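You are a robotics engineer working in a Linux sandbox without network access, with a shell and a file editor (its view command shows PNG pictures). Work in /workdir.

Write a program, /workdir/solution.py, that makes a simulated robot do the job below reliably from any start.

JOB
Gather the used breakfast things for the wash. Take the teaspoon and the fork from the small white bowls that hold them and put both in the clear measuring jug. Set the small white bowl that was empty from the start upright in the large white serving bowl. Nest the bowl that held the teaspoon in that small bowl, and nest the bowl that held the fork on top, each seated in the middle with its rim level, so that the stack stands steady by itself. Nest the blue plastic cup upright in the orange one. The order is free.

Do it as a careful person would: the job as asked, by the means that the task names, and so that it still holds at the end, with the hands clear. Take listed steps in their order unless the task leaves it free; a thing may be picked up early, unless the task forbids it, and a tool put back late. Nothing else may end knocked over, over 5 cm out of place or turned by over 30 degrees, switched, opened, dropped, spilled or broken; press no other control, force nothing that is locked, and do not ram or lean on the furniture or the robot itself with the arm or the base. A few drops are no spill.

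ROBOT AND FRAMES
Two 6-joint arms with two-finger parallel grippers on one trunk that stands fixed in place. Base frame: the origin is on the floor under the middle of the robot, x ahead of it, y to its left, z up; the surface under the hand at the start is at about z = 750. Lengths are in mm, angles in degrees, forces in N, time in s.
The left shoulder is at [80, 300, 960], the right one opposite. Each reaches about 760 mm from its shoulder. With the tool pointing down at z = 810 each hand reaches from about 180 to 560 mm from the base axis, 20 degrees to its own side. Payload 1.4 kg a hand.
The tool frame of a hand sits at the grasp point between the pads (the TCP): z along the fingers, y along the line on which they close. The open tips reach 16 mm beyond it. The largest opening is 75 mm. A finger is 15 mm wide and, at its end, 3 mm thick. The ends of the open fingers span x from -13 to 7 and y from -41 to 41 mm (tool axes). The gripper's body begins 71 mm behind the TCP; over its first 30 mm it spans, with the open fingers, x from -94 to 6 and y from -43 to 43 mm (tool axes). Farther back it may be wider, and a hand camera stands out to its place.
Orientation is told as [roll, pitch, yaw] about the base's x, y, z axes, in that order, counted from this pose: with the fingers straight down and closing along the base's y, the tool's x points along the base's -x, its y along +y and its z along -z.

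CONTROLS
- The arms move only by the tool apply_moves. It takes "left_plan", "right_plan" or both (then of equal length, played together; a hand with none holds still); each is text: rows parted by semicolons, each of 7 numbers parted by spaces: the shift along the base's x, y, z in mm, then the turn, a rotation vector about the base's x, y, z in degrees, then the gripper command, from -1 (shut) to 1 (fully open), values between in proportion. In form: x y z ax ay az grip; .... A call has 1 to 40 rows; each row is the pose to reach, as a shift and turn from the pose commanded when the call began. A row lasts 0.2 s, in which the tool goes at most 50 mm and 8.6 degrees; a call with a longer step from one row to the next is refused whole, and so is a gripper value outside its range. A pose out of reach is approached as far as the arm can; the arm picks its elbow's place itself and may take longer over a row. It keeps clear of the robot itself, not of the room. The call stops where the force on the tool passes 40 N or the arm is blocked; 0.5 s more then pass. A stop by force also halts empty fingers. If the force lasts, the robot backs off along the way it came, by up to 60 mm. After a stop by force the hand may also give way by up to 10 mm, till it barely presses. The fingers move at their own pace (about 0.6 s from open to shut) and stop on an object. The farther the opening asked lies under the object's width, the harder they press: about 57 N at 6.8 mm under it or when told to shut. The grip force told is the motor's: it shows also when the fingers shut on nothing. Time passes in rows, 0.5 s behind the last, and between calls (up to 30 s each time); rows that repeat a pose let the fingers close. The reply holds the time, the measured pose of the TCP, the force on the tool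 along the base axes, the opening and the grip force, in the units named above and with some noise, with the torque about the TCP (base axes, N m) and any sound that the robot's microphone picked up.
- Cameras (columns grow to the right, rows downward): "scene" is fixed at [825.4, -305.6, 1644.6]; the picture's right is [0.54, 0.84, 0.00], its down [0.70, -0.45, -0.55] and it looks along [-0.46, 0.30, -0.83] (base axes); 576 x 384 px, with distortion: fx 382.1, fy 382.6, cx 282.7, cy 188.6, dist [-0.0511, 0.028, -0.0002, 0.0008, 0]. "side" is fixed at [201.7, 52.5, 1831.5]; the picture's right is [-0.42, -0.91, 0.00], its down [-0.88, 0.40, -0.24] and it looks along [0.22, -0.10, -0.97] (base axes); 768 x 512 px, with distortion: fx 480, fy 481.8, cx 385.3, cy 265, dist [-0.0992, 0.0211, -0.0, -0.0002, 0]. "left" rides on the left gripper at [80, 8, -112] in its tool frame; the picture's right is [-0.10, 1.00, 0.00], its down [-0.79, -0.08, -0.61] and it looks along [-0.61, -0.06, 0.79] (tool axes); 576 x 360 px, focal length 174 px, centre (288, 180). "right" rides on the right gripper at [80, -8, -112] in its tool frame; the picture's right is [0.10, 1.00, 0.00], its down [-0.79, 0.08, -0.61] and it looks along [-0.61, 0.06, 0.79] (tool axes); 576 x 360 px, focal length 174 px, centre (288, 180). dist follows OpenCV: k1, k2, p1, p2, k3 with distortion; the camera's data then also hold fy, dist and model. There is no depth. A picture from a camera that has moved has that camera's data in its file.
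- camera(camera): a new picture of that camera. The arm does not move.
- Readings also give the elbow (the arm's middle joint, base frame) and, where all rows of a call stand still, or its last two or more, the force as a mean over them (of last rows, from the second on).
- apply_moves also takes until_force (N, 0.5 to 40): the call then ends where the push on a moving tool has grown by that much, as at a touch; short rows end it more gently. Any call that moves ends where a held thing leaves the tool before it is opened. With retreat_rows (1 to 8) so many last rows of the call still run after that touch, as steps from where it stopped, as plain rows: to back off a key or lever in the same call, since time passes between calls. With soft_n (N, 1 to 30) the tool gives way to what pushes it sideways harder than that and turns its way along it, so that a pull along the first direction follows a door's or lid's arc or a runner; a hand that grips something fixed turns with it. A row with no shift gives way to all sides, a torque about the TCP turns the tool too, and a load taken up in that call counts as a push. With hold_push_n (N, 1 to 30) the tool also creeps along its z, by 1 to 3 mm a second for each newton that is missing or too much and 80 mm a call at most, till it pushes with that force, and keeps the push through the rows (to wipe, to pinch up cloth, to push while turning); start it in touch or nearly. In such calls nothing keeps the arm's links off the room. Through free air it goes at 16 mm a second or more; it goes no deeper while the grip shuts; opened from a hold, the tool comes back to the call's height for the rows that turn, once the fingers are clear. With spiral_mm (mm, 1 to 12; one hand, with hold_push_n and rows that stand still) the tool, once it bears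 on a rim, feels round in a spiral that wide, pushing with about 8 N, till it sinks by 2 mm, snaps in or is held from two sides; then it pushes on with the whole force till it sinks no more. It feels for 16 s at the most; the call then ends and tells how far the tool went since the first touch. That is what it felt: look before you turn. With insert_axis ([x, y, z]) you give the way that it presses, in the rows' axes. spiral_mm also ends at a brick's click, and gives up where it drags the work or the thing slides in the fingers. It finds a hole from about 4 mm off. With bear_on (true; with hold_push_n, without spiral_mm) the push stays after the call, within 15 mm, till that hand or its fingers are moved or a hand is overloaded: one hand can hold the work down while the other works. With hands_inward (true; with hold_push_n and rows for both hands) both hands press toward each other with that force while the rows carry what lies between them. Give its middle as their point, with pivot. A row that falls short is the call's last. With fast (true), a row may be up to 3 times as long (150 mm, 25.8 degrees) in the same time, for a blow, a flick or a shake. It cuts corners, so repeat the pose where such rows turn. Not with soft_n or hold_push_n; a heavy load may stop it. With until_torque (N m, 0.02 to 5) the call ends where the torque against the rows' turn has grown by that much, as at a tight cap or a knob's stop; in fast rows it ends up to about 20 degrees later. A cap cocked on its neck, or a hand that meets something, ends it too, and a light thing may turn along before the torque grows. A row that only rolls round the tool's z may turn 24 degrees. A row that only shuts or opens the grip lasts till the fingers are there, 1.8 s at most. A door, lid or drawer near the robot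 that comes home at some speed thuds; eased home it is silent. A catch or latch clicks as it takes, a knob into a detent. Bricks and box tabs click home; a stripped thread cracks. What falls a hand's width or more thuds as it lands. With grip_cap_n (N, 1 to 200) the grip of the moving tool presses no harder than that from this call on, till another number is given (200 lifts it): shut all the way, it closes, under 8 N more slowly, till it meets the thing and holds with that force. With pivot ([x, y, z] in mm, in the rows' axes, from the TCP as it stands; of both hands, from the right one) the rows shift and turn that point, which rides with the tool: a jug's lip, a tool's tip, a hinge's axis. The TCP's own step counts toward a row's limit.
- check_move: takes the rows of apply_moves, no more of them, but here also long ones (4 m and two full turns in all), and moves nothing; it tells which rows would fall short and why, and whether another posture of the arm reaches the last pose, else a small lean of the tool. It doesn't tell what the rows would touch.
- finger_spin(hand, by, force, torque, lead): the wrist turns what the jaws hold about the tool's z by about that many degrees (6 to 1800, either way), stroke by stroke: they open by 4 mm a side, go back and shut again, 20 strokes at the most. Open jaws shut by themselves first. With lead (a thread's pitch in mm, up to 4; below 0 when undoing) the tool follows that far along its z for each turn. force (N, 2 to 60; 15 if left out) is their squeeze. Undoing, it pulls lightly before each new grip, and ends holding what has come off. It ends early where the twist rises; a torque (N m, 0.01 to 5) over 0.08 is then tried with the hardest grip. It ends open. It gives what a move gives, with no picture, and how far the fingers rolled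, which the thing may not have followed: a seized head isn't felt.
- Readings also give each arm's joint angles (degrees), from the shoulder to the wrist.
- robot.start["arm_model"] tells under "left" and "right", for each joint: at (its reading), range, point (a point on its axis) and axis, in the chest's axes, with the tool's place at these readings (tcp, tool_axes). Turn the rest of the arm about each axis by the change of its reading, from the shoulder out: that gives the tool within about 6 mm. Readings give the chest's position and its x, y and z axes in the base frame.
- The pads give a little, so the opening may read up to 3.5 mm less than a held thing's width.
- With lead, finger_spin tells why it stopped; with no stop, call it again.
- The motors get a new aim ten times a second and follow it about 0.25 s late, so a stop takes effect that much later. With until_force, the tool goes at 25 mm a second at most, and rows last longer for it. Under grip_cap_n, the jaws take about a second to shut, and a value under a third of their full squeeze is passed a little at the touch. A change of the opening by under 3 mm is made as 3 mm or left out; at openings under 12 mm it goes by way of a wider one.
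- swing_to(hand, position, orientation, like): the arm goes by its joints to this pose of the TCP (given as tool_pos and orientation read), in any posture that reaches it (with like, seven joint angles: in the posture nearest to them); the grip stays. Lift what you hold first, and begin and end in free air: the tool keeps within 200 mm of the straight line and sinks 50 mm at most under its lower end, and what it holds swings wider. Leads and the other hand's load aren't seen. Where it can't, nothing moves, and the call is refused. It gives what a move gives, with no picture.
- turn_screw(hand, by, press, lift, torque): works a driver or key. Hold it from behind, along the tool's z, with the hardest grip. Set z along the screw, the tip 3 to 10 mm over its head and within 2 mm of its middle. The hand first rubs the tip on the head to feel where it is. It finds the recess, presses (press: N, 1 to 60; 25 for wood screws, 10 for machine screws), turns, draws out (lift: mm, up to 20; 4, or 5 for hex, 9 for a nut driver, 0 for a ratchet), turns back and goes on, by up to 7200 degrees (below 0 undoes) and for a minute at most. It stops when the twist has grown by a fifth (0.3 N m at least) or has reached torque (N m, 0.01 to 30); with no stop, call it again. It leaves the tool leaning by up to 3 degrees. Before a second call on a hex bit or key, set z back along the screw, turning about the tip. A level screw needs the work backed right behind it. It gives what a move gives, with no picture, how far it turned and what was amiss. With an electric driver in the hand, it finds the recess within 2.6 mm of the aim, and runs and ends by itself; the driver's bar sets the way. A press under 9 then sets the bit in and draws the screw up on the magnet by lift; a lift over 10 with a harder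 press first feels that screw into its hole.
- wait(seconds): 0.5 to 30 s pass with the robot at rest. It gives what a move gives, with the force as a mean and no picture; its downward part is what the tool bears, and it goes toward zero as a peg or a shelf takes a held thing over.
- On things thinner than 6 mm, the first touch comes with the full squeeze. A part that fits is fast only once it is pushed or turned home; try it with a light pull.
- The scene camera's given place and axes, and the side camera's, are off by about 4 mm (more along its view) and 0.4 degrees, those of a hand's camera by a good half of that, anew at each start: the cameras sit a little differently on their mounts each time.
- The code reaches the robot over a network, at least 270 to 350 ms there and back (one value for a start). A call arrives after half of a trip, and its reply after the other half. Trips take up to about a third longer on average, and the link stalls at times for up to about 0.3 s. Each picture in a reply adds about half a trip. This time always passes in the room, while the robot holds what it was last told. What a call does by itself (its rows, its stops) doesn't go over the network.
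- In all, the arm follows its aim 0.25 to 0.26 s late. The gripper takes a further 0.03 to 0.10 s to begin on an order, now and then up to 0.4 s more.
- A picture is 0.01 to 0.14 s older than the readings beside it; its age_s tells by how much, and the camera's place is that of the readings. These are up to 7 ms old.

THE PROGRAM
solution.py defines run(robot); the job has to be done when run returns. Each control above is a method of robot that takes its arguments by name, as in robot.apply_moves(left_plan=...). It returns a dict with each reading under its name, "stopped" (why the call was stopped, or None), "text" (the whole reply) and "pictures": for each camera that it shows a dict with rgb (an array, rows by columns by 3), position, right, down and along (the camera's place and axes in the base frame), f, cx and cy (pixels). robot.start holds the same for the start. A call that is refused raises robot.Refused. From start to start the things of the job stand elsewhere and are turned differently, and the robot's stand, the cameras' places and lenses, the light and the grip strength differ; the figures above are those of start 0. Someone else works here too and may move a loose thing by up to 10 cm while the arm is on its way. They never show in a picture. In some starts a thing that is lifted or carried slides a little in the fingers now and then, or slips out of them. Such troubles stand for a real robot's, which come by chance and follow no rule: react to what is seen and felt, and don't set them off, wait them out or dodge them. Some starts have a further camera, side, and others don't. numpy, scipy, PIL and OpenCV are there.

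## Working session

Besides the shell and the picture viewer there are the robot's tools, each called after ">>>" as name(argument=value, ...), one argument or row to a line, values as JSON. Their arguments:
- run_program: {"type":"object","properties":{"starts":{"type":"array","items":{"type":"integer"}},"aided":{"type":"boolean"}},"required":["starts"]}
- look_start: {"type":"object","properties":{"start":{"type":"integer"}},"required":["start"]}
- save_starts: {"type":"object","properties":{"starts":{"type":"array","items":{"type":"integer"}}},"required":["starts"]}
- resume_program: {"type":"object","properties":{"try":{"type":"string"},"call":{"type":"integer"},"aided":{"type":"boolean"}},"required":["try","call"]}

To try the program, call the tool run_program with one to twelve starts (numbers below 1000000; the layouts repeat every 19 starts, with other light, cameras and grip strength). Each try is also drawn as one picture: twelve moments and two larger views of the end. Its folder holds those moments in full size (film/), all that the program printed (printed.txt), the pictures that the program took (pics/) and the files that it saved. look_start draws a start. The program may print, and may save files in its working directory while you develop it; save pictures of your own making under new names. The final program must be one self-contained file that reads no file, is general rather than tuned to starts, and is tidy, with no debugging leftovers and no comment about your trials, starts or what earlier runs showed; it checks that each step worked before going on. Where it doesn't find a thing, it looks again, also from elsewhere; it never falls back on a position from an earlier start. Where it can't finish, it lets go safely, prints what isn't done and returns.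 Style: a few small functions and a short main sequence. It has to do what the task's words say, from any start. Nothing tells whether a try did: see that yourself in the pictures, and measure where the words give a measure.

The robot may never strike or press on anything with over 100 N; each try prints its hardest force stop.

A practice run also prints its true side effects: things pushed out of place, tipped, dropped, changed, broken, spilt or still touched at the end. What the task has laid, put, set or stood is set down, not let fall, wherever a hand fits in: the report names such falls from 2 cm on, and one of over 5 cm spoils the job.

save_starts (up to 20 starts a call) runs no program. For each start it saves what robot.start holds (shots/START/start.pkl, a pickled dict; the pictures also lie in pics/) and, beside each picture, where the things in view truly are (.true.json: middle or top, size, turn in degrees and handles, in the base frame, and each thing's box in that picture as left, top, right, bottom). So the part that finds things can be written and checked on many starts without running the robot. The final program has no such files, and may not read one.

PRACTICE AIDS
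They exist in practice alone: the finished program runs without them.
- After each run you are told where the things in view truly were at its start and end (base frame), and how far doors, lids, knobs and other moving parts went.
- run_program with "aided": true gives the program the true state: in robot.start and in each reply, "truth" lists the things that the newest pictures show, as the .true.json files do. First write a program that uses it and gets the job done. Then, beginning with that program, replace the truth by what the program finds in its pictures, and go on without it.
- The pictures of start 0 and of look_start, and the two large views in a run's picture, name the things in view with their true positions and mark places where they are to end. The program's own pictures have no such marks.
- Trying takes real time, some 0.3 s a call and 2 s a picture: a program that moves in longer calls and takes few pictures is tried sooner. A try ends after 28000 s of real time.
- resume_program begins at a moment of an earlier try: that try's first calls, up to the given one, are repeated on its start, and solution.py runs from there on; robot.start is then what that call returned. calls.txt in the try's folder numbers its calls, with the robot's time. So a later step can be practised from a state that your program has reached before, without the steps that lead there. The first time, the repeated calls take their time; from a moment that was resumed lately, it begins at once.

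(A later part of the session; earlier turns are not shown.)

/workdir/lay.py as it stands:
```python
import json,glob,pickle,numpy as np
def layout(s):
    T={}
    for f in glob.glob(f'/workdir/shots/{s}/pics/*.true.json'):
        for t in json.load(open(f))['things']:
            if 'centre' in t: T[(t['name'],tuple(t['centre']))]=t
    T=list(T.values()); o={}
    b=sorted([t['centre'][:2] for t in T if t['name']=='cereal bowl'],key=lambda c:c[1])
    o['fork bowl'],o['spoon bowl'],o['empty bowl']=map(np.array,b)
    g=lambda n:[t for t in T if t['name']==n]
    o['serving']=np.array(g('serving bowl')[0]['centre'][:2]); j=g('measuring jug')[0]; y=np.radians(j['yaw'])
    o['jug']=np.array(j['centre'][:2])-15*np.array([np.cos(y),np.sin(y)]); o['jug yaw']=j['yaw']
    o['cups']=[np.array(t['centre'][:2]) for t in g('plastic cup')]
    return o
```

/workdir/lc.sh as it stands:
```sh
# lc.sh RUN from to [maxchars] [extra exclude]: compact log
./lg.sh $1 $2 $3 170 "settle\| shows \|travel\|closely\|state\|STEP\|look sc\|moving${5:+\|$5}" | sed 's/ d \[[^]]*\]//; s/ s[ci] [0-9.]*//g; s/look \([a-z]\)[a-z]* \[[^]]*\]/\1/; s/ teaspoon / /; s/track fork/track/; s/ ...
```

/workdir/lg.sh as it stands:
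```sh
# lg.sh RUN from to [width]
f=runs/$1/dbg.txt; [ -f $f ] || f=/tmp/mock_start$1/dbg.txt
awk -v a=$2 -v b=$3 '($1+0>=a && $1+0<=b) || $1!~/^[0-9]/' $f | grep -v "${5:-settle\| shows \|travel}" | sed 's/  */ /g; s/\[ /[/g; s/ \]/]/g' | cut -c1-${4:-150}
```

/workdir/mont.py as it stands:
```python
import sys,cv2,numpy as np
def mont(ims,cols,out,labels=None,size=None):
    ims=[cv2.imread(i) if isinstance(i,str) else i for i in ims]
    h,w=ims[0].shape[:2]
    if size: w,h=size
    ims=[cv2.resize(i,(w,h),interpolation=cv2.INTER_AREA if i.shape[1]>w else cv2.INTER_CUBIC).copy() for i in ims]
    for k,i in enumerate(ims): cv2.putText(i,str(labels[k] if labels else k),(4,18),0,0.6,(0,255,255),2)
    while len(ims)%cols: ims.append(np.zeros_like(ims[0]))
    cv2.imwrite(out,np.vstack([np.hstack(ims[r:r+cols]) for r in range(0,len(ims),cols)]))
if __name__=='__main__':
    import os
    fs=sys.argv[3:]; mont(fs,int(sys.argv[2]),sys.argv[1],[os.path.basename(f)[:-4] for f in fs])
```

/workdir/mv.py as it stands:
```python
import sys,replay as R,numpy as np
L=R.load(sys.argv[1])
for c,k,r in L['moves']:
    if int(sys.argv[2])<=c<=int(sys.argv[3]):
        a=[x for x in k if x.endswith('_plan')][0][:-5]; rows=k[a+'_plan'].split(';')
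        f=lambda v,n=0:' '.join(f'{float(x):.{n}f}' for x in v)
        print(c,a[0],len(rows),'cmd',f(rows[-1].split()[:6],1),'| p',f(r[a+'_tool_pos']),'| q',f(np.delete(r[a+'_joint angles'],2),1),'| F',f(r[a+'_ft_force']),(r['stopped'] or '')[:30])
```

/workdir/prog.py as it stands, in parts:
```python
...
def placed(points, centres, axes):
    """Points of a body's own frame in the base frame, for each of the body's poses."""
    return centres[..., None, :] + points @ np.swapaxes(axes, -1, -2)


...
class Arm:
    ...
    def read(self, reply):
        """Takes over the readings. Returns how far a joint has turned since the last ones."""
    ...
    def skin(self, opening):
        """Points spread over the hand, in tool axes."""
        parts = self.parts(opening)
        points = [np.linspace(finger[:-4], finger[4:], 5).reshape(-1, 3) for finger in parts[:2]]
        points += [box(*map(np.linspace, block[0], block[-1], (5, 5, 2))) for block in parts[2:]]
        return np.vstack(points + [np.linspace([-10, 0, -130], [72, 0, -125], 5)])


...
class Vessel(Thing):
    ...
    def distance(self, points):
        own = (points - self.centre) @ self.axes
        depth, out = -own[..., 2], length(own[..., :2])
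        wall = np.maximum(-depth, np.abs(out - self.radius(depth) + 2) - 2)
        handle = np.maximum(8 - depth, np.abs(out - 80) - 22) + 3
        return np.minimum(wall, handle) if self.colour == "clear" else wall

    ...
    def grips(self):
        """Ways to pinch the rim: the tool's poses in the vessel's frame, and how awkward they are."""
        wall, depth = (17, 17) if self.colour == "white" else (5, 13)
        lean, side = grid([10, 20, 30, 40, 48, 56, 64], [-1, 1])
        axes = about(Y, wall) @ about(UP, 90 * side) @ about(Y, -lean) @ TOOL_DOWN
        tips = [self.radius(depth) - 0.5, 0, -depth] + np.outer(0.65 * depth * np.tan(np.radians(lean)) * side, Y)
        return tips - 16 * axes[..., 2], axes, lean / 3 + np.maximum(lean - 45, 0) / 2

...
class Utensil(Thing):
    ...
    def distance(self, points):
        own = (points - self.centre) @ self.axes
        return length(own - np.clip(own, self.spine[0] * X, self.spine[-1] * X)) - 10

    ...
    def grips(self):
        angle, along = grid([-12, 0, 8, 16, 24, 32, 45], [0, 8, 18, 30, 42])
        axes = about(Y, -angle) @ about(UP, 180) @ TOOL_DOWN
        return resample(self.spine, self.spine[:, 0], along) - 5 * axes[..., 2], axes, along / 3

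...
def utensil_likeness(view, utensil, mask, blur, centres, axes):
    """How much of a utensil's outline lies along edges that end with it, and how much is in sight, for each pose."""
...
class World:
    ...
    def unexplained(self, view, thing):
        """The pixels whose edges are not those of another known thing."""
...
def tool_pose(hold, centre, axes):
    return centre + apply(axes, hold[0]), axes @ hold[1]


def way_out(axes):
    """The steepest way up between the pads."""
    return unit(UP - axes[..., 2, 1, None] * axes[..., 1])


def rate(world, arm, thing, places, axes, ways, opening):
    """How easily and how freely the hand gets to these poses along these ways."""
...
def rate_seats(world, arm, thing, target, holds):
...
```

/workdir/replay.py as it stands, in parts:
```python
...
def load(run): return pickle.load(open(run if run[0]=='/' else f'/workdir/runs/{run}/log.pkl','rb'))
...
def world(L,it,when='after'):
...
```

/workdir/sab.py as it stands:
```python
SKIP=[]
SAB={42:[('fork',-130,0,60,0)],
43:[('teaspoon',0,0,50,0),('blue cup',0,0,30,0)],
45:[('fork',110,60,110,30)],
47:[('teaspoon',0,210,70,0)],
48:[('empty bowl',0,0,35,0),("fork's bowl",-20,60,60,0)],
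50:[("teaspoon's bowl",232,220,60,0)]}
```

```bash
cd /workdir; echo "SKIP=[]
SAB={}" > sab.py; ./lg.sh 027_start50 40 215 190 "settle\|shows\|closely" | grep -v "look [lr]\|travel" | head -70; cat runs/027_start50/printed.txt | head; sed -n 60,74p runs/027_start50/calls.txt; python3 mv.py 027_start50 62 74
```

```text
44 look sc 0.83 le 0.80 ri 0.90
44 state fork [-202.7 -72.3 -78.] [0. -1.4]
44 grip right 17.1 [-1.4 0. 4.7] 16.0
47 track fork 0.58 [449.9 -176.6 818.2] [-1.7 6. 1.2] -2.6
49 to 45 [-0.8 0.8 0.8]
50 track fork 0.57 [451.4 -175.8 810.7] [1.5 0.7 -7.5] 2.1
52 to 18 [1.1 0.5 2.5]
53 track fork 0.57 [450.8 -176.2 813.2] [-0.6 -0.3 2.5] -0.11
55 to 0 [0.6 2.2 5.6]
56 T fork[448,-171,808] y-89 t32 z748 cerea[449,-227,787] y-90 t6 z745
56 track fork 0.41 [450.4 -181.2 816.7] [-0.5 -5. 3.5] -0.23
58 to 0 [2.6 -1.9 4.1]
59 T fork[449,-177,810] y-90 t37 z743 cerea[450,-230,784] y-91 t1 z749
59 track fork 0.37 [451.2 -182.1 816.3] [0.8 -0.9 -0.5] -1.24
61 to 0 [1.2 0.4 3.3]
61 at [1.2 0.4 3.3]
66 seat 292 9.5
69 T fork[673,-104,1059] y24 t116 z966 cerea[454,-231,784] y-87 t0 z750
71 look sc 0.82 le 0.80 ri 0.97
71 swing fork 0.20 5.1
72 STOP stopped in row 1 (right hand): the held thing left the tool; the commanded pose is now the measured one
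72 TROUBLE the fork is not in the fingers
75 T fork[769,-13,765] y128 t179 z753
77 look sc 0.84 le 0.80 ri 0.91
83 in jug fork 0.14 [650.9 -170.9 897.3]
92 in jug fork 0.08 [617. -61.3 902.4]
98 faces fork 0.36 [675.6 -202.8 872.6] 0.33 [659.3 -27.5 887.4]
104 faces fork 0.28 [683.1 -217.1 865.4] 0.31 [639.5 -169. 894.7]
110 faces fork 0.34 [764.8 -209. 822.5] 0.43 [845.4 -167.4 781.2]
116 faces fork 0.39 [849.3 -165.4 780.4] 0.29 [759.5 -213.3 825.7]
122 faces fork 0.39 [664.8 -199. 873.] 0.46 [680.7 -203.8 862.3]
128 faces fork 0.30 [636.9 -171.7 894.9] 0.28 [680. -221.9 863.1]
134 faces fork 0.32 [739.7 -201.5 824.9] 0.36 [767.3 -203.9 821.]
140 faces fork 0.39 [845. -180.4 782.8] 0.30 [758.3 -211.3 826.6]
148 faces fork 0.28 [681.2 102.2 873.1] 0.28 [640.8 -27.6 886.7]
154 faces fork 0.25 [766.7 140.9 844.5] 0.18 [679.2 117. 804.3]
162 faces fork 0.21 [425.3 -310.9 757.6] 0.26 [626.2 -143.9 905.1]
168 faces fork 0.27 [684.4 -200.8 868.6] 0.29 [688. -229.2 857.5]
176 faces fork 0.23 [400.7 123. 823.5] 0.26 [641.5 -40.6 890.8]
182 faces fork 0.27 [620.3 -48.1 891.7] 0.25 [670.5 -11.5 882.8]
182 TROUBLE the fork is not to be seen
187 look sc 0.86 le 0.82 ri 0.92
193 in jug fork 0.16 [659.2 -58.6 904.8]
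202 in jug fork 0.07 [607. -80.6 892.]
208 faces fork 0.36 [731.4 -193.7 854.1] 0.36 [677.2 -203.2 871.9]
214 faces fork 0.37 [752.2 -213.4 824.9] 0.34 [802.4 -176.7 779.]
214 state fork [97.4 -102.3 -69.7] [26.5 11.5]
214 TROUBLE the fork is out of reach
Not done: the fork into the jug.
calls 650 BAD 2 stops 1 | 72  fork is not in the fingers 182  fork is not to be seen 214  fork is out of reach 219  fork is out of reach 222  fork is out of reach 225  fork is out of reach 304  empty bowl is not where it was 414  teaspoon's bowl is not in the fingers 635  fork is out o
60 124.7 s apply_moves
61 125.8 s apply_moves
62 127.2 s apply_moves
63 128.9 s apply_moves
64 129.9 s apply_moves
65 131.6 s apply_moves
66 132.6 s apply_moves
67 138.1 s apply_moves
68 139.2 s apply_moves
69 139.6 s camera
70 140.1 s camera
71 140.6 s camera
72 144.4 s apply_moves
73 149.0 s apply_moves
74 150.0 s apply_moves
62 r 2 cmd 0.0 0.0 0.0 0.0 0.0 0.0 | p 446 -183 821 | q 28.5 39.6 91.9 46.7 105.7 -58.2 | F 3 3 2 
63 r 4 cmd 0.4 0.2 50.6 -0.3 0.5 -0.0 | p 445 -183 859 | q 28.3 36.8 87.3 55.2 105.3 -58.2 | F -2 -1 -2 
64 r 1 cmd 0.0 0.0 0.0 0.0 0.0 0.0 | p 445 -184 859 | q 28.3 36.8 87.3 55.2 105.3 -58.3 | F 0 -0 -3 
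65 r 4 cmd -0.1 -0.1 39.9 -0.0 0.1 0.0 | p 446 -183 898 | q 28.3 34.5 81.6 63.2 105.3 -58.3 | F 0 0 -3 
66 r 1 cmd 0.0 0.0 0.0 0.0 0.0 0.0 | p 446 -183 898 | q 28.3 34.5 81.6 63.2 105.3 -58.3 | F 0 0 -3 
67 r 21 cmd 215.1 74.5 154.0 73.7 -41.9 -53.1 | p 660 -108 1065 | q 16.9 35.2 64.0 12.8 87.6 2.6 | F 5 2 3 
68 r 1 cmd 0.0 0.0 0.0 0.0 0.0 0.0 | p 660 -108 1064 | q 16.9 35.3 64.1 12.7 87.6 2.7 | F 1 0 2 
72 r 3 cmd -0.9 2.3 14.1 0.8 -4.3 -1.5 | p 660 -108 1063 | q 16.9 35.3 64.1 12.8 87.6 2.7 | F 0 0 -0 stopped in row 1 (right hand):
73 r 18 cmd -376.9 -241.5 -0.6 -15.3 33.8 5.1 | p 285 -348 1066 | q -20.1 -20.4 102.8 73.7 70.1 -37.7 | F 2 -0 2 
74 r 1 cmd 0.0 0.0 0.0 0.0 0.0 0.0 | p 285 -348 1066 | q -20.1 -20.4 102.9 73.7 70.1 -37.6 | F 3 0 1 
```

```bash
cd /workdir; ./lg.sh 027_start50 1 72 190 "settle\|shows\|closely\|travel" | grep "cutlery\|look ri" | tail -22; python3 replay.py 027_start50 viz/r50.png 3 47 50 53 56 59 71:ri
```

```text
11 look ri [555.2 -242.9 948.8] d [-1.4 -0.2 -0.8] o 75.0 0.93
14 look ri [617.9 -274. 964.6] d [-1.1 1.7 -0.5] o 75.0 0.83
17 look ri [580.1 -135.3 948.] d [-0.4 -2.1 -1.2] o 75.0 0.84
25 cutlery teaspoon 0.18 [393.8 161.8 796.4]
25 cutlery fork 0.15 [396.7 165.1 818.7]
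30 look ri [419. -17.8 953.] d [1.4 1.2 0.2] o 75.0 0.90
33 look ri [422.2 -28.1 953.8] d [0.7 -0.6 -0.4] o 75.0 0.87
33 cutlery teaspoon 0.61 [428.8 25.5 807.5]
33 cutlery fork 0.37 [427.1 29.1 811.7]
36 look ri [465.7 -228.5 956.6] d [0.7 3.1 2.9] o 75.0 0.89
39 look ri [461.9 -224. 954.4] d [1.6 -3.7 -0.9] o 75.0 0.91
39 cutlery teaspoon 0.53 [451.5 -182.6 814.7]
39 cutlery fork 0.51 [451.6 -182.5 816.9]
47 look ri [438.2 -182.1 898.7] d [1.8 -2. -0.7] o 26.4 0.86
50 look ri [439.9 -175.3 867.7] d [-0.6 -0.5 -0.3] o 26.4 0.87
53 look ri [448.4 -173.7 835.3] d [-0.2 0.1 -0.2] o 26.4 0.87
56 look ri [450.7 -172.3 823.9] d [0. 0.4 0.4] o 26.4 0.76
59 look ri [451.5 -181.1 825.2] d [-0.6 0.7 -0.3] o 26.4 0.83
```

View /workdir/viz/r50.png

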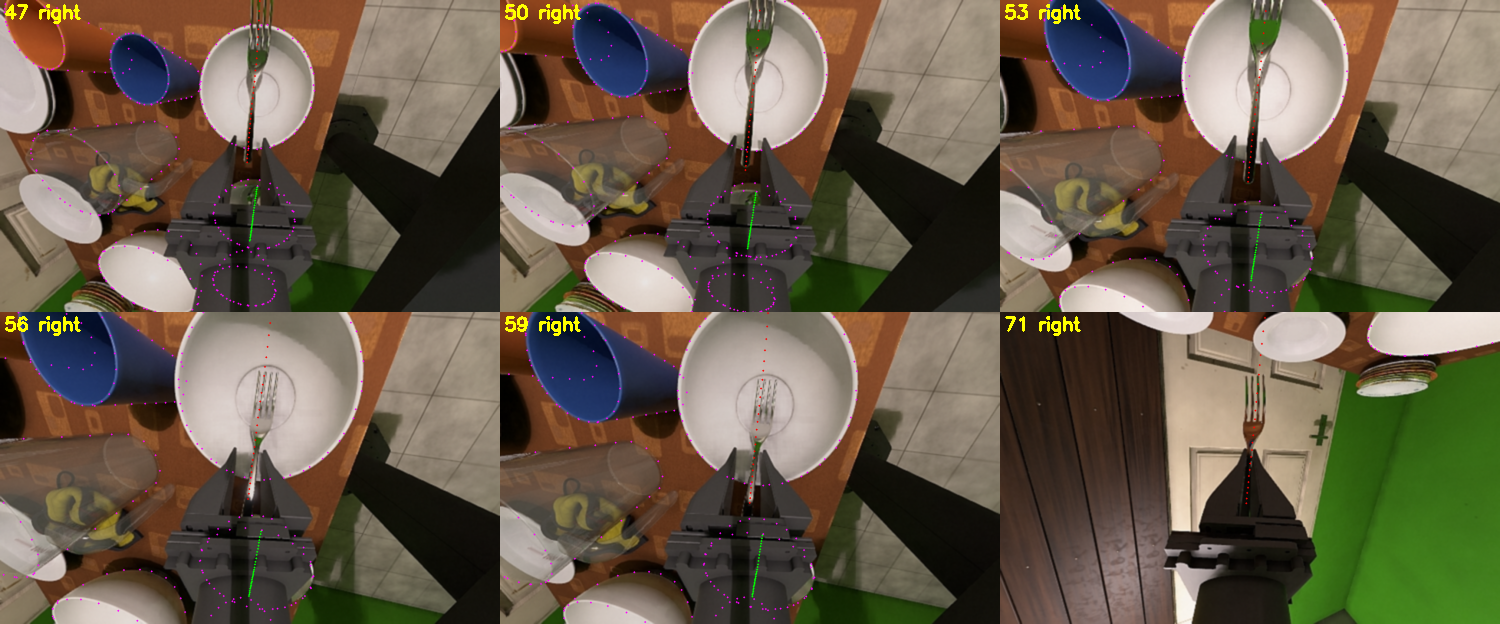

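```bash
cd /workdir; cat > an45.py <<'E'
import glob,re,numpy as np
from lay import layout
np.set_printoptions(precision=0,suppress=True,linewidth=200)
R={'fork':[],'teaspoon':[]}
for d in sorted(glob.glob('runs/02[5-9]_start*')+glob.glob('runs/03*_start*')):
    st=int(d.split('start')[1]); L=layout(st%19); txt=open(d+'/dbg.txt').read()
    for n,b,dy,z in (('fork','fork bowl',45,823),('teaspoon','spoon bowl',44,809)):
        true=np.r_[L[b][0],L[b][1]+dy,z]
        num=lambda s:np.array(s.split(),float)
        sv=[(float(m[1]),num(m[2])) for m in re.finditer(r'cutlery %s ([\d.]+) \[([^\]]*)\]'%n,txt)]
        sv=min(sv,key=lambda f:np.linalg.norm(f[1]-true))[1]
        tr=[num(m[2]) for m in re.finditer(r'track %s ([\d.]+) \[([^\]]*)\]'%n,txt)][:3]
        e=np.array([sv]+tr)-true
        if len(e)==4: R[n].append(e); print(d[5:],n[:4],'x',e[:,0],'y',e[:,1],'z',e[:,2]) if n=='fork' else 0
for n in R:
    E=np.array(R[n]); print(n,len(E)); 
    np.set_printoptions(precision=1)
    for k in range(3): print(' ','xyz'[k],'mean',E[:,:,k].mean(0),'sd',E[:,:,k].std(0),'max',np.abs(E[:,:,k]).max(0))
E
python3 an45.py
```

```text
025_start18 fork x [4. 4. 4. 3.] y [3. 4. 2. 4.] z [-6. -4. -5. -8.]
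025_start20 fork x [4. 4. 4. 4.] y [-0.  1.  1.  2.] z [-3. -6. -4. -7.]
025_start23 fork x [-7. -7. -8. -8.] y [6. 5. 6. 5.] z [-6. -7. -8. -7.]
025_start24 fork x [4. 3. 3. 3.] y [-1.  1.  3.  3.] z [-4. -6. -7. -5.]
025_start31 fork x [ 2. -0. -0.  0.] y [7. 7. 6. 7.] z [-6. -7. -6. -7.]
025_start33 fork x [4. 4. 4. 4.] y [4. 4. 4. 4.] z [-1. -2. -3. -5.]
025_start36 fork x [6. 5. 5. 4.] y [-2. -3. -3. -1.] z [-6. -4. -4. -8.]
026_start36 fork x [7. 6. 6. 6.] y [-0.  2.  2.  2.] z [-6. -9. -9. -7.]
026_start40 fork x [2. 2. 2. 2.] y [-0. -4. -3.  2.] z [-4. -4. -2. -8.]
026_start41 fork x [4. 3. 3. 3.] y [4. 4. 3. 4.] z [-7. -5. -7. -7.]
026_start44 fork x [-5. -6. -6. -6.] y [2. 5. 4. 5.] z [-4. -6. -6. -6.]
026_start46 fork x [9. 8. 8. 8.] y [0. 1. 3. 2.] z [-7. -8. -9. -8.]
026_start49 fork x [-4. -5. -5. -5.] y [-1.  2.  3.  3.] z [-5. -9. -9. -9.]
027_start42 fork x [7. 7. 7. 7.] y [-3.  0.  0. -0.] z [-3. -7. -8. -8.]
027_start43 fork x [4. 2. 2. 2.] y [-10.  -9. -10.  -9.] z [-6. -5. -5. -6.]
027_start45 fork x [ 1. -1.  0. -1.] y [3. 3. 3. 4.] z [-4. -3. -5. -7.]
027_start47 fork x [-6. -5. -5. -6.] y [-1. -1. -1. -2.] z [-3. -5. -7. -4.]
027_start48 fork x [3. 1. 2. 2.] y [2. 3. 4. 2.] z [-6. -5. -8. -5.]
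027_start50 fork x [ 2. -0.  1.  1.] y [2. 8. 9. 9.] z [ -6.  -5. -12. -10.]
fork 19
  x mean [2.1 1.2 1.5 1.3] sd [4.5 4.2 4.3 4.4] max [9.3 8.  8.3 7.8]
  y mean [0.8 1.8 1.9 2.3] sd [3.6 3.8 4.  3.7] max [9.9 9.  9.7 9.3]
  z mean [-4.9 -5.5 -6.6 -6.9] sd [1.4 1.8 2.4 1.5] max [ 7.1  9.  12.3  9.8]
teaspoon 19
  x mean [-0.1 -0.3 -0.3 -0.3] sd [4.2 4.1 4.2 4.3] max [ 9.3 10.2 10.4 10.1]
  y mean [ 0.3 -0.1 -0.3 -0.2] sd [3.4 3.3 3.3 3.5] max [10.  10.4 10.9 10.8]
  z mean [-1.8 -1.2 -1.2 -1.8] sd [0.8 0.8 1.1 1.3] max [3.4 2.8 3.2 5.4]
```

```bash
cd /workdir; cat > an46.py <<'E'
from replay import *
import sys
for run,call in (('027_start50',44),('026_start40',44),('026_start46',44),('026_start44',44)):
    L=load(run); it=min((it for it in L['items'] if len(it['views'])>2),key=lambda it:abs(it['call']-call)); w,views=world(L,it)
    fork=w.cutlery[1]; bowl=fork.inside
    print(run,it['call'],fork.centre-bowl.centre, np.degrees(np.arcsin(fork.axes[2,0])))
    arm=w.arms[1]; out=[]
    sides,aw=fork.sides()
    for k,(*hold,awk) in enumerate(zip(*fork.grips())):
        if k%5>2 or k//5 in(0,6): continue
        p,ax=P.tool_pose(hold,fork.centre,fork.axes)
        gap=bowl.distance(P.placed(arm.skin(26),p,ax)).min()
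        ps,axs=P.tool_pose(hold,fork.centre,fork.axes@sides)
        sc=(P.rate(w,arm,fork,ps,axs,80*P.way_out(axs),26)-aw).max()-awk
        out.append(f"a{[-12,0,8,16,24,32,45][k//5]} l{[0,8,18][k%5]} gap{gap:.0f} {sc:.0f}+{P.rate_seats(w,arm,fork,w.jug,hold).max():.0f}")
    print('  ',' | '.join(out))
E
OMP_NUM_THREADS=1 python3 an46.py; grep -h "grip [lr]" runs/02[5-7]_start*/dbg.txt | awk '$1<130' | sed 's/\[ */[/; s/  */ /g' | awk '{print $3,$5,$6,$7,$8}' | sort | uniq -c | sort -rn | head -20
```

```text
027_start50 44 [ 0.8 45.1 -0.1] -1.4381567760589404
   a0 l0 gap8 8+-13 | a0 l8 gap14 11+-18 | a0 l18 gap21 10+-30 | a8 l0 gap8 7+4 | a8 l8 gap11 9+4 | a8 l18 gap19 10+-3 | a16 l0 gap7 4+13 | a16 l8 gap9 5+6 | a16 l18 gap16 7+-1 | a24 l0 gap6 -4+8 | a24 l8 gap8 1+12 | a24 l18 gap13 -1+9 | a32 l0 gap3 -26+-358 | a32 l8 gap7 -18+-348 | a32 l18 gap9 -17+-38
026_start40 44 [ 0.4 45.1  1.5] -1.0402790564029631
   a0 l0 gap8 8+-14 | a0 l8 gap15 13+-19 | a0 l18 gap21 10+-32 | a8 l0 gap8 8+4 | a8 l8 gap13 10+4 | a8 l18 gap19 10+-4 | a16 l0 gap7 6+13 | a16 l8 gap10 5+13 | a16 l18 gap18 8+9 | a24 l0 gap7 -1+18 | a24 l8 gap8 1+19 | a24 l18 gap14 -0+17 | a32 l0 gap5 -32+18 | a32 l8 gap7 -23+18 | a32 l18 gap10 -21+16
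026_start46 44 [ 1.2 45.2 -1. ] -0.06009582026371053
   a0 l0 gap8 7+-19 | a0 l8 gap13 8+-20 | a0 l18 gap20 9+-39 | a8 l0 gap7 5+4 | a8 l8 gap10 7+4 | a8 l18 gap19 7+-7 | a16 l0 gap7 2+13 | a16 l8 gap8 5+13 | a16 l18 gap15 5+9 | a24 l0 gap5 -6+20 | a24 l8 gap7 -2+20 | a24 l18 gap11 -2+17 | a32 l0 gap2 -49+20 | a32 l8 gap7 -20+20 | a32 l18 gap8 -23+20
026_start44 44 [ 1.4 43.8  1.8] -0.40425911586281105
   a0 l0 gap9 9+-18 | a0 l8 gap16 13+-19 | a0 l18 gap22 10+-35 | a8 l0 gap9 8+4 | a8 l8 gap13 10+4 | a8 l18 gap20 10+-3 | a16 l0 gap8 6+13 | a16 l8 gap10 7+13 | a16 l18 gap18 8+9 | a24 l0 gap8 1+20 | a24 l8 gap9 2+20 | a24 l18 gap14 3+17 | a32 l0 gap5 -14+18 | a32 l8 gap8 -12+18 | a32 l18 gap10 -12+16
      7 right [6. 0. 4.6] 24.0
      7 left [-1.4 0. 4.8] 16.0
      6 right [-1.4 0. 4.7] 16.0
      4 right [6.6 0. 4.8] 16.0
      4 right [-0.7 0. 5. ]
      2 right [0. 0. 5.] 0.00
      2 left [6.6 0. 6.2] 16.0
      1 right [8. 0. 6.4] 0.00
      1 right [7.3 0. 5. ]
      1 right [6.6 0. 6.2] 16.0
      1 right [16.6 0. 4.8] 16.0
      1 right [-0.7 0. 4.9] 8.0
```

```bash
cd /workdir; ./lg.sh 027_start48 318 345 190 "settle\|shows\|closely"; python3 mv.py 027_start48 324 334; echo; ./lg.sh 027_start45 352 372 190 "settle\|shows\|closely";  python3 - <<'E'
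import pickle
for run,a,b in (('027_start50',61,73),('027_start48',322,334),('027_start45',352,362)):
    L=pickle.load(open(f'/workdir/runs/{run}/log.pkl','rb'))
    print(run,[(c,r['time'],r[list(k)[0][:-5]+'_opening'],r[list(k)[0][:-5]+'_grasp_force']) for c,k,r in L['moves'] if a<=c<=b])
E
```

```text
319 to 18 [-0.5 0.1 -0.1]
320 look le [404.5 9. 832.1] d [-0.1 0.7 -0.] o 36.5 0.87
322 to 0 [-2.1 -0.1 -1.8]
323 look le [400.8 3.7 813.1] d [-0. 0.3 -0.2] o 36.5 0.85
323 at [-1.9 0.2 -2.]
327 T cerea[380,-60,815] y-91 t2 z777
329 look le [398.5 8.3 847.5] d [-0.2 -0.8 -2.] o 5.0 0.91 h0.92 sc 0.82 h0.95 si 0.82 h0.99
329 lifted 0.97 [-4.9 5.2 -0.3] 2.2
331 seat 13 2.3
331 travel [-100. 0. 80.] 29.9 0.00
332 STOP stopped in row 4 (left hand): the held thing left the tool; the commanded pose is now the measured one
332 TROUBLE the teaspoon's bowl is not in the fingers
332 travel [0. 0. 0.] 125.6 0.00
335 T cerea[384,35,784] y-79 t0 z750
338 look sc 0.84 si 0.84 le 0.73 ri 0.76
338 found teaspoon's bowl 0.69 [382. 36. 817.] [351.5 -33.2 967.3]
338 travel [0. 0. 0.] 103.9 0.00
341 look le [381.2 35.4 950.8] d [1.8 0.9 -0.1] o 20.0 0.86
341 found teaspoon's bowl 0.70 [382. 36. 817.] [383.6 35.9 817.]
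341 state teaspoon's bowl [-216. -112.6 -7.5] [0. -0.]
341 grip left 11.7 [75.9 0.8 -1.9] -16.7
341 travel [0. 0. 0.] 57.3 0.00
344 look le [403. 133.9 893.4] d [1.7 -1. 0.9] o 36.0 0.80
324 l 2 cmd 0.0 0.0 0.0 0.0 0.0 0.0 | p 398 -8 816 | q 35.7 43.5 83.7 37.4 76.8 20.2 | F -3 4 2 
325 l 5 cmd 4.0 -2.9 62.0 -1.1 -1.6 0.0 | p 398 -0 852 | q 35.6 40.8 79.3 46.3 78.7 19.9 | F -1 1 -7 
326 l 1 cmd 0.0 0.0 0.0 0.0 0.0 0.0 | p 398 -0 852 | q 35.6 40.8 79.3 46.3 78.7 19.9 | F 0 0 -5 
330 l 4 cmd -2.2 1.6 41.6 -0.0 -0.1 0.0 | p 398 1 892 | q 35.5 38.6 73.6 54.4 78.7 19.8 | F -3 2 -7 
331 l 1 cmd 0.0 0.0 0.0 0.0 0.0 0.0 | p 397 0 892 | q 35.6 38.6 73.6 54.4 78.7 19.9 | F 0 0 -5 
332 l 17 cmd 158.5 202.8 36.7 -2.2 0.7 61.1 | p 358 30 971 | q 35.1 19.9 84.4 57.5 80.4 29.8 | F 0 1 -1 stopped in row 4 (left hand): 
333 l 14 cmd -77.8 320.0 100.9 12.5 -21.9 -12.1 | p 281 352 1069 | q -19.8 -19.6 101.1 76.0 71.5 -39.3 | F 2 -1 0 
334 l 1 cmd 0.0 0.0 0.0 0.0 0.0 0.0 | p 281 352 1069 | q -19.8 -19.6 101.1 76.0 71.5 -39.3 | F 0 -1 -2 

352 look le [347.6 -68.8 814.2] d [-0.2 -0.2 -0.] o 36.3 0.86
352 at [-1.2 0.6 -1.3]
356 T cerea[393,-116,812] y-86 t3 z772
358 look le [342.2 -62.6 856.1] d [-0.3 -0.5 -0.4] o 3.9 0.85 h0.90 sc 0.83 h0.89 si 0.83 h0.98
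358 lifted 0.93 [-3.1 4.4 8.1] 3.2
369 TROUBLE the fork's bowl slid in the fingers
027_start50 [(61, 125.8, 26.4, 0.0), (62, 127.2, 5.9, 55.0), (63, 128.9, 5.9, 54.9), (64, 129.9, 5.9, 55.3), (65, 131.6, 5.9, 55.1), (66, 132.6, 5.9, 54.9), (67, 138.1, 5.9, 54.9), (68, 139.2, 5.9, 55.2), (72, 144.4, 0.0, 38.5), (73, 149.0, 20.1, 0.1)]
027_start48 [(322, 496.2, 36.5, 0.1), (324, 498.5, 5.0, 52.9), (325, 500.4, 5.0, 52.6), (326, 501.5, 5.0, 52.1), (330, 506.2, 5.0, 51.7), (331, 507.3, 5.0, 52.0), (332, 509.4, 0.0, 36.2), (333, 513.2, 20.0, 0.0), (334, 514.2, 20.0, 0.1)]
027_start45 [(353, 561.2, 4.3, 58.0), (354, 563.1, 4.3, 57.9), (355, 564.2, 3.9, 58.2), (359, 569.6, 3.9, 58.4), (360, 570.6, 3.9, 57.8), (361, 571.7, 3.9, 57.8), (362, 572.8, 3.9, 58.3)]
```

```bash
cd /workdir; ./lc.sh 027_start45 70 100 1200; ./lc.sh 027_start47 137 300 4500; ./lc.sh 027_start43 143 290 4000
```

```text
70 SABOTAGE fork 110 60 110 30;71 TEXT heard: thud;74 !! fork is not in the fingers;77 T fork[529,-64,761] y-61 t0 z750;86 faces fork 0.41 [507 -21.5 754] 0.39 [507 -23.4 752];92 faces fork 0.41 [507 -21.1 753] 0.41 [506 -20.8 751];92 !! fork is out of reach;98 !! fork is out of reach;

137 SABOTAGE 0 210 70 0;141 !! is not in the fingers;148 T teasp[421,284,807] y-94 t66 z773 cerea[430,82,784] y-90 t0 z750;156 faces 0.36 [530 363 761] 0.35 [534 368 765];162 faces 0.33 [532 383 761] 0.29 [540 390 765];162 grip left -96.3 [0. 0. 5.] 0.00;165 track 0.33 [541 399 762] [9.8 15.4 1.3] 22.6;167 to 45 [0.1 -1.6 -1.5];168 track 0.33 [539 402 760] [-2.5 2.9 -2.] 26.3;171 to 18 [-1.4 0.6 1.3];172 track 0.33 [540 405 762] [1.2 3.6 1.6] 23.7;174 to 0 [-5.1 -2.3 3.7];175 track 0.35 [542 409 762] [2.2 3.9 -0.4] 23.4;175 !! is not where it was;184 grip left -115 [0. 0. 5.] 0.00;187 track 0.40 [537 410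 763] [-5.3 1.2 1.2] 26.2;189 to 45 [-0. -2.3 1.3];190 track 0.41 [537 410 761] [-0.1 -0.2 -1.9] 27.0;192 to 18 [-2.3 -0.6 -1.8];193 track 0.38 [538 415 763] [0.9 4.5 1.7] 26.3;195 to 0 [-6.2 -3.6 4.5];196 track 0.35 [537 413 760] [-0.7 -2. -2.9] 28.9;198 to 0 [-5.6 -1.4 7.7];199 track 0.36 [537 413 760] [-0.5 0.1 0.] 28.2;201 to 0 [-5.3 -1.6 7.7];201 at [-5.3 -1.6 7.7];202 STOP stopped in row 1 (left hand): the force on the tool passed its limit at 40 N (the readings are from after the stop); the commanded pose is now the mea;202 TROUBLE stopped in row 1 (left hand): the force on the tool passed its limit at 40 N (the readings are from after the stop); the commanded pose is now the measured on;211 grip left -172 [18. 0. 8.2] 0.00;214 track 0.43 [535 411 759] [-1.8 -2.3 -0.3] 27.2;216 to 45 [-0.2 -2.9 1.7];217 track 0.43 [535 412 760] [0.6 1.6 0.1] 26.7;219 to 18 [-1.4 -0.1 -0.5];220 track 0.41 [536 413 759] [0.6 1. -0.4] 25.8;222 to 0 [-0.1 0.7 2.];223 track 0.42 [536 415 760] [0.3 1.5 0.9] 24.3;223 at [-0.5 -0.8 1.4];225 !! is not in the fingers;240 faces 0.35 [537 378 763] 0.32 [556 426 757];246 faces 0.32 [537 376 762] 0.28 [540 395 770];252 faces 0.31 [543 398 761] 0.27 [474 385 758];258 faces 0.34 [555 425 750] 0.31 [555 426 758];258 grip left -25.1 [-0.7 0. 5.] 8.0;261 track 0.35 [552 423 751] [-2.3 -1.9 0.7] -1.68;263 to 45 [-0.1 -1.9 0.6];264 track 0.33 [555 426 752] [2.8 3.2 0.8] -4.1;266 to 18 [2.3 1.8 -0.];267 track 0.31 [551 422 751] [-4.2 -3.7 -1.1] -2.3;269 to 0 [-1.1 3.1 6.5];270 track 0.31 [555 421 750] [3.7 -1.3 -0.3] -3.3;272 to 0 [-4.4 3.9 6.7];273 track 0.31 [555 421 750] [0.6 -0.2 -0.1] -3.5;275 to 0 [-4.9 2.8 6.5];275 at [-4.9 2.8 6.5];277 !! is not in the fingers;292 faces 0.40 [664 426 838] 0.30 [555 424 757];298 faces 0.34 [669 427 836] 0.26 [668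 443 829];298 !! is out of reach;

143 SABOTAGE 0 0 50 0;147 !! is not in the fingers;154 T teasp[437,77,807] y-83 t38 z777 cerea[435,83,784] y-82 t0 z750;162 faces 0.40 [431 103 783] 0.37 [432 104 784];168 faces 0.35 [431 103 783] 0.33 [431 104 787];168 grip right -165 [9. 0. 6.3] -12.0;173 track 0.29 [432 108 787] [0.7 5.1 3.7] 10.8;175 to 45 [0. 0. -1.7];176 track 0.29 [431 108 787] [-1.3 -0.5 -0.6] 13.5;178 to 18 [-0.7 -0.8 0.6];179 track 0.31 [431 107 787] [0.3 -0.7 0.5] 12.7;181 to 0 [2.7 2.2 6.6];182 T teasp[435,77,806] y-83 t13 z783;182 track 0.29 [431 106 786] [-0.5 -0.9 -1.1] 13.2;184 to 0 [0.5 0. -3.9];185 T teasp[430,82,810] y-84 t26 z777 cerea[432,87,788] y-82 t7 z741;185 track 0.24 [427 106 788] [-3.3 0.2 2.] 12.5;185 !! is not where it was;192 T teasp[437,80,806] y-76 t18 z780 cerea[436,87,784] y-75 t0 z750;200 faces 0.52 [426 111 790] 0.50 [426 110 793];206 faces 0.55 [427 110 788] 0.52 [427 110 791];206 grip left -135 [7.3 0. 6.4] 8.0;209 track 0.43 [428 109 790] [1.1 -1.4 1.6] 10.6;211 to 45 [-1.6 1.2 -0.8];212 track 0.46 [428 108 786] [-0.1 -1. -3.5] 12.1;214 to 18 [2.5 3.3 1.];215 track 0.47 [428 107 785] [-0.1 -0.2 -1.7] 12.7;217 to 0 [7.8 -1.3 10.2];218 T teasp[436,88,811] y-76 t25 z776 cerea[436,92,789] y-76 t9 z742;218 track 0.40 [427 111 786] [-1. 3.5 1.6] 12.6;220 to 0 [8.6 -4.4 8.7];221 T teasp[435,88,811] y-77 t25 z775 cerea[435,92,789] y-76 t9 z743;221 track 0.42 [427 111 785] [-0. -0.3 -1.1] 14.2;223 to 0 [10. -8.3 13.7];223 !! hand does not get to the teaspoon;230 T teasp[437,80,805] y-76 t19 z779;232 grip left -167 [18. 0. 8.2] 0.00;235 track 0.52 [428 110 787] [0.8 -0.1 2.1] 12.9;237 to 45 [0.8 1.7 -0.7];238 track 0.53 [428 111 789] [0. 0. 1.8] 13.2;240 to 18 [0.7 2.7 0.7];241 track 0.51 [427 110 788] [-0.3 -0.1 -1.3] 14.6;243 to 0 [4.6 0.6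 5.6];244 T teasp[438,82,807] y-75 t19 z779 cerea[437,88,785] y-75 t2 z747;244 track 0.41 [428 111 788] [0.9 0.5 -0.1] 14.0;246 to 0 [2.3 2.5 1.1];247 T teasp[440,85,809] y-74 t21 z778 cerea[438,91,787] y-74 t6 z743;247 track 0.38 [428 111 788] [-0.7 -0.4 0.5] 13.9;249 to 0 [1.9 1.1 0.5];249 at [1.9 1.1 0.5];254 seat 343 -124;257 T teasp[625,-65,985] y164 t99 z917 cerea[440,88,784] y-69 t0 z750;259 swing 0.26 1.72;262 T teasp[621,-70,975] y165 t99 z907;263 off 111 [-0.5 0.7 -5.9];266 T teasp[619,-71,951] y165 t99 z882;267 off 74.4 [-1.3 -0.5 8.1];270 T teasp[618,-69,907] y166 t99 z838;271 off 37.2 [-0.9 0.9 1.2];274 T teasp[617,-69,883] y166 t99 z815;275 off 16.1 [-0.4 0.9 -1.5];278 T teasp[618,-68,869] y166 t99 z801;279 off 0.00 [0.4 1.9 0.];289 T teasp[617,-82,806] y153 t132 z749 fork[630,-65,835] y-155 t61 z745;
```

```bash
cd /workdir; cat > an47.py <<'E'
from replay import *
ims=[]
for run,call in (('027_start43',155),('027_start45',79),('027_start47',150),('027_start50',77)):
    L=load(run); R=[it for it in L['items'] if len(it['views'])>2 and it['call']<=call+1 and not any(t[1] is not None for t in it['after']['things'])]
    a,b=R[-2],R[-1]; print(run,a['call'],b['call'])
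    A,B=[np.log(cv2.GaussianBlur(cv2.imdecode(x['views'][0]['pic']['rgb'],1).astype(np.float32),(0,0),.7)+10) for x in (a,b)]
    d=B-A; d-=np.median(d,(0,1)); print(np.median(B-A,(0,1)).round(3).tolist(),np.percentile(np.linalg.norm(d,axis=2),[50,90,99]).round(3).tolist())
    im=np.uint8(np.clip(128+400*d,0,255))[60:330,100:500]; ims.append(cv2.resize(im,(750,506)))
cv2.imwrite('viz/diff.png',np.vstack([np.hstack(ims[:2]),np.hstack(ims[2:])]))
E
python3 an47.py
```

```text
027_start43 115 156
[-0.0, -0.0, -0.0] [0.023, 0.101, 1.341]
027_start45 47 80
[0.0, 0.0, 0.0] [0.015, 0.06, 0.867]
027_start47 109 150
[-0.0, 0.0, -0.0] [0.017, 0.057, 0.27]
027_start50 44 77
[0.0, 0.0010000000474974513, 0.0] [0.016, 0.072, 1.153]
```

View /workdir/viz/diff.png

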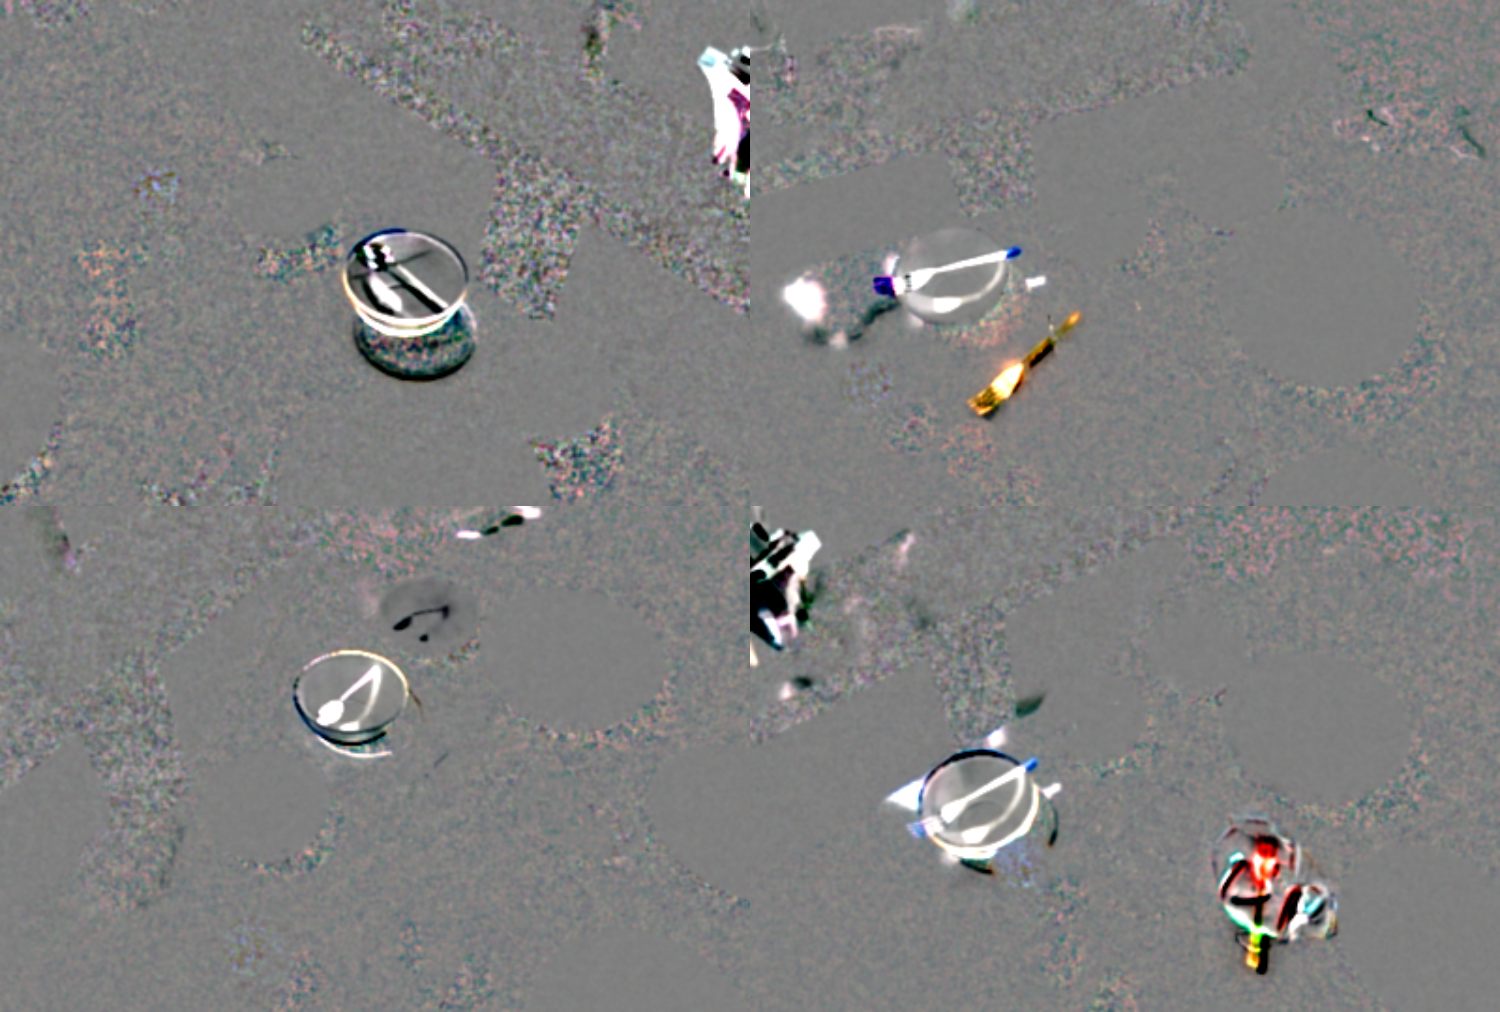

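```bash
cd /workdir
cat > an48.py <<'E'
from replay import *
import glob,re,sys
for d in sorted(glob.glob('runs/02[5-7]_start*'))[int(sys.argv[1])::2]:
    run=d.split('/')[1]; txt=open(d+'/dbg.txt').read(); L=load(run); out=[]; prev=0
    for m in re.finditer(r'^(\d+) track (\w+) ([\d.]+)',txt,re.M):
        c=int(m[1]); k=next(i for i,it in enumerate(L['items']) if it['call']==c)
        if k+1>=len(L['items']): continue
        w,views=world(L,L['items'][k]); u=w.cutlery[m[2]=='fork']
        nxt=L['items'][k+1]['before']['things'][7+(m[2]=='fork')]
        if nxt[1] is None and not nxt[4]: u.lay(*nxt[0])
        a,b=P.utensil_likeness(views[0],u,w.unexplained(views[0],u),0.7,u.centre[None],u.axes[None])[:,0]
        out.append(('| '+m[2][0] if c-prev>6 else '')+f" {a/(b+.15)*100:.0f}"); prev=c
    print(run[:3]+run[9:],''.join(out)[:230],flush=True)
E
(OMP_NUM_THREADS=1 python3 an48.py 0 > a.txt 2>&1 &  OMP_NUM_THREADS=1 python3 an48.py 1 > b.txt 2>&1; wait); sort a.txt b.txt
```

```text
02518 | f 56 57 57 53| t 58 57 55 56
02520 | f 58 57 57 54| t 65 65 66 57 57
02523 | f 55 60 57 53| t 59 58 55 55 57
02524 | f 56 59 59 58| t 58 57 56 55 45
02531 | f 54 53 57 56| t 63 59 61 59 56
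02533 | f 56 58 54 59 56| t 59 59 56 57 54
02536 | f 56 55 58 57| t 65 61 60 60
02636 | f 57 58 57 56| t 62 61 64 61 50
02640 | f 55 57 59 53 50| t 59 58 58 58 57
02641 | f 55 59 55 49| t 58 57 57 57 51
02644 | f 53 59 54 53| t 64 61 57 59 53
02646 | f 57 60 60 57| t 64 63 58 57 43
02649 | f 59 59 57 54| t 65 61 59 58
02742 | f 55 60 57 54| f 41 35 35 24 23| f 43 34 37 21 17| f 42 36 36 34 26| f 38 39 28 25 18| f 41 35 35 25| t 56 60 58 61 12| f 41| f 38 36 33 31| f 39 31 31 28 27| f 42 38 28 30 23| f 39 33 32 26| f 40 30 33 25
02743 | f 54 58 57 60 58| t 55 58 57 50 39| t 31 31 35 30 2| t 44 48 50 41 42| t 52 54 51 34 25
02745 | f 57 55 58 53| t 60 58 58 52
02747 | f 54 55 54 54| t 57 59 57 54 54| t 37 34 34 43| t 42 41 42 35 38| t 45 44 42 41| t 36 34 31 33 30
02748 | f 54 59 55 55| t 63 64 60 61 38
02750 | f 59 59 58 18 12| t 64 62 64 50 51
```

```bash
cd /workdir; n=$(grep "STEP teaspoon" runs/027_start42/dbg.txt | head -1 | cut -d' ' -f1); ./lc.sh 027_start42 $n $((n+60)) 1500; ./lc.sh 027_start48 110 135 900;  ./lc.sh 026_start46 105 130 900
```

```text
284 grip left -10.7 [-0.7 0. 5.] 8.0;287 track 0.55 [384 71.3 807] [-1. -0.5 0.2] 2.5;289 to 45 [-0.1 -0.9 0.9];290 track 0.58 [384 71.1 808] [0.3 -0.2 0.5] 3.3;292 to 18 [-0.4 1.4 -2.8];293 track 0.57 [385 71.5 809] [0.7 0.4 1.4] 2.6;295 to 0 [0.4 -1.1 7.5];296 T teasp[380,29,815] y-90 t0 z807;296 track 0.57 [385 71.2 807] [-0.1 -0.3 -1.9] 4.4;298 to 0 [5. -0.9 3.5];299 T teasp[382,34,817] y-90 t4 z805 cerea[381,33,787] y-90 t5 z744;299 track 0.43 [386 69.8 802] [1.7 -1.4 -4.7] 3.6;301 to 0 [1.5 0.6 -2.2];301 at [1.5 0.6 -2.2];306 seat 340 -6.5;309 T teasp[564,-20,996] y156 t94 z931 cerea[383,31,784] y-84 t0 z750;312 swing 0.26 0.51;315 T teasp[559,-24,981] y157 t95 z916;316 T teasp[559,-24,982] y157 t95 z916;317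 off 144 [-0.8 2.8 -7.4];320 T teasp[559,-29,945] y158 t95 z879;322 off 96.0 [2. -0.7 4.4];325 T teasp[553,-27,894] y157 t95 z828;327 off 48.0 [-3.2 -0.7 0.5];330 T teasp[554,-25,866] y156 t94 z800;331 T teasp[554,-25,865] y156 t94 z800;332 off 20.8 [-0.1 1.7 -0.8];335 T teasp[556,-26,846] y158 t95 z780;337 off 0.00 [1.7 -0.8 0.7];

114 in jug fork 0.33 [604 -102 894];120 grip right -16.2 [-0.7 0. 5.] 8.0;123 track 0.63 [379 -25.5 808] [-0.5 -0.5 1.5] 2.0;125 to 45 [0.2 -0.8 -0.4];126 track 0.63 [379 -25.2 807] [0.3 0.3 -1.] 2.1;128 to 18 [1. -0.6 0.3];129 track 0.61 [379 -25.4 807] [-0.1 -0.2 0.] 2.3;131 to 0 [0.4 -0.1 6.9];132 T teasp[380,-70,815] y-90 t1 z807 cerea[380,-70,784] y-90 t1 z749;132 track 0.61 [379 -25.4 807] [-0.1 0.1 -0.3] 1.71;134 to 0 [0.6 1.2 0.8];135 T teasp[379,-65,817] y-90 t5 z804 cerea[379,-67,787] y-90 t5 z745;135 track 0.55 [378 -25.3 808] [-0.9 0. 1.] 1.63;135 at [1.1 1.2 -0.1];

109 grip right -9.6 [-0.7 0. 5.] 8.0;112 track 0.64 [335 -27.2 808] [-0.3 -0.4 1.4] 1.03;114 to 45 [1.2 -0.2 -0.7];115 track 0.62 [336 -27.2 810] [0. 0. 1.8] 1.12;117 to 18 [-0.8 -0.2 0.7];118 track 0.60 [336 -27. 808] [0.3 0.2 -2.7] 0.90;120 to 0 [-2.4 0.3 8.];121 T teasp[329,-70,815] y-91 t1 z807 cerea[330,-69,785] y-91 t1 z749;121 track 0.59 [336 -27.4 807] [0. -0.4 -0.7] 1.94;123 to 0 [1.3 0.5 1.7];124 T teasp[328,-64,818] y-91 t6 z803 cerea[329,-66,787] y-91 t6 z744;124 track 0.56 [335 -27.1 808] [-0.7 0.3 1.1] 0.77;124 at [1.4 0.3 0.4];129 seat 52 -17.4;
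```

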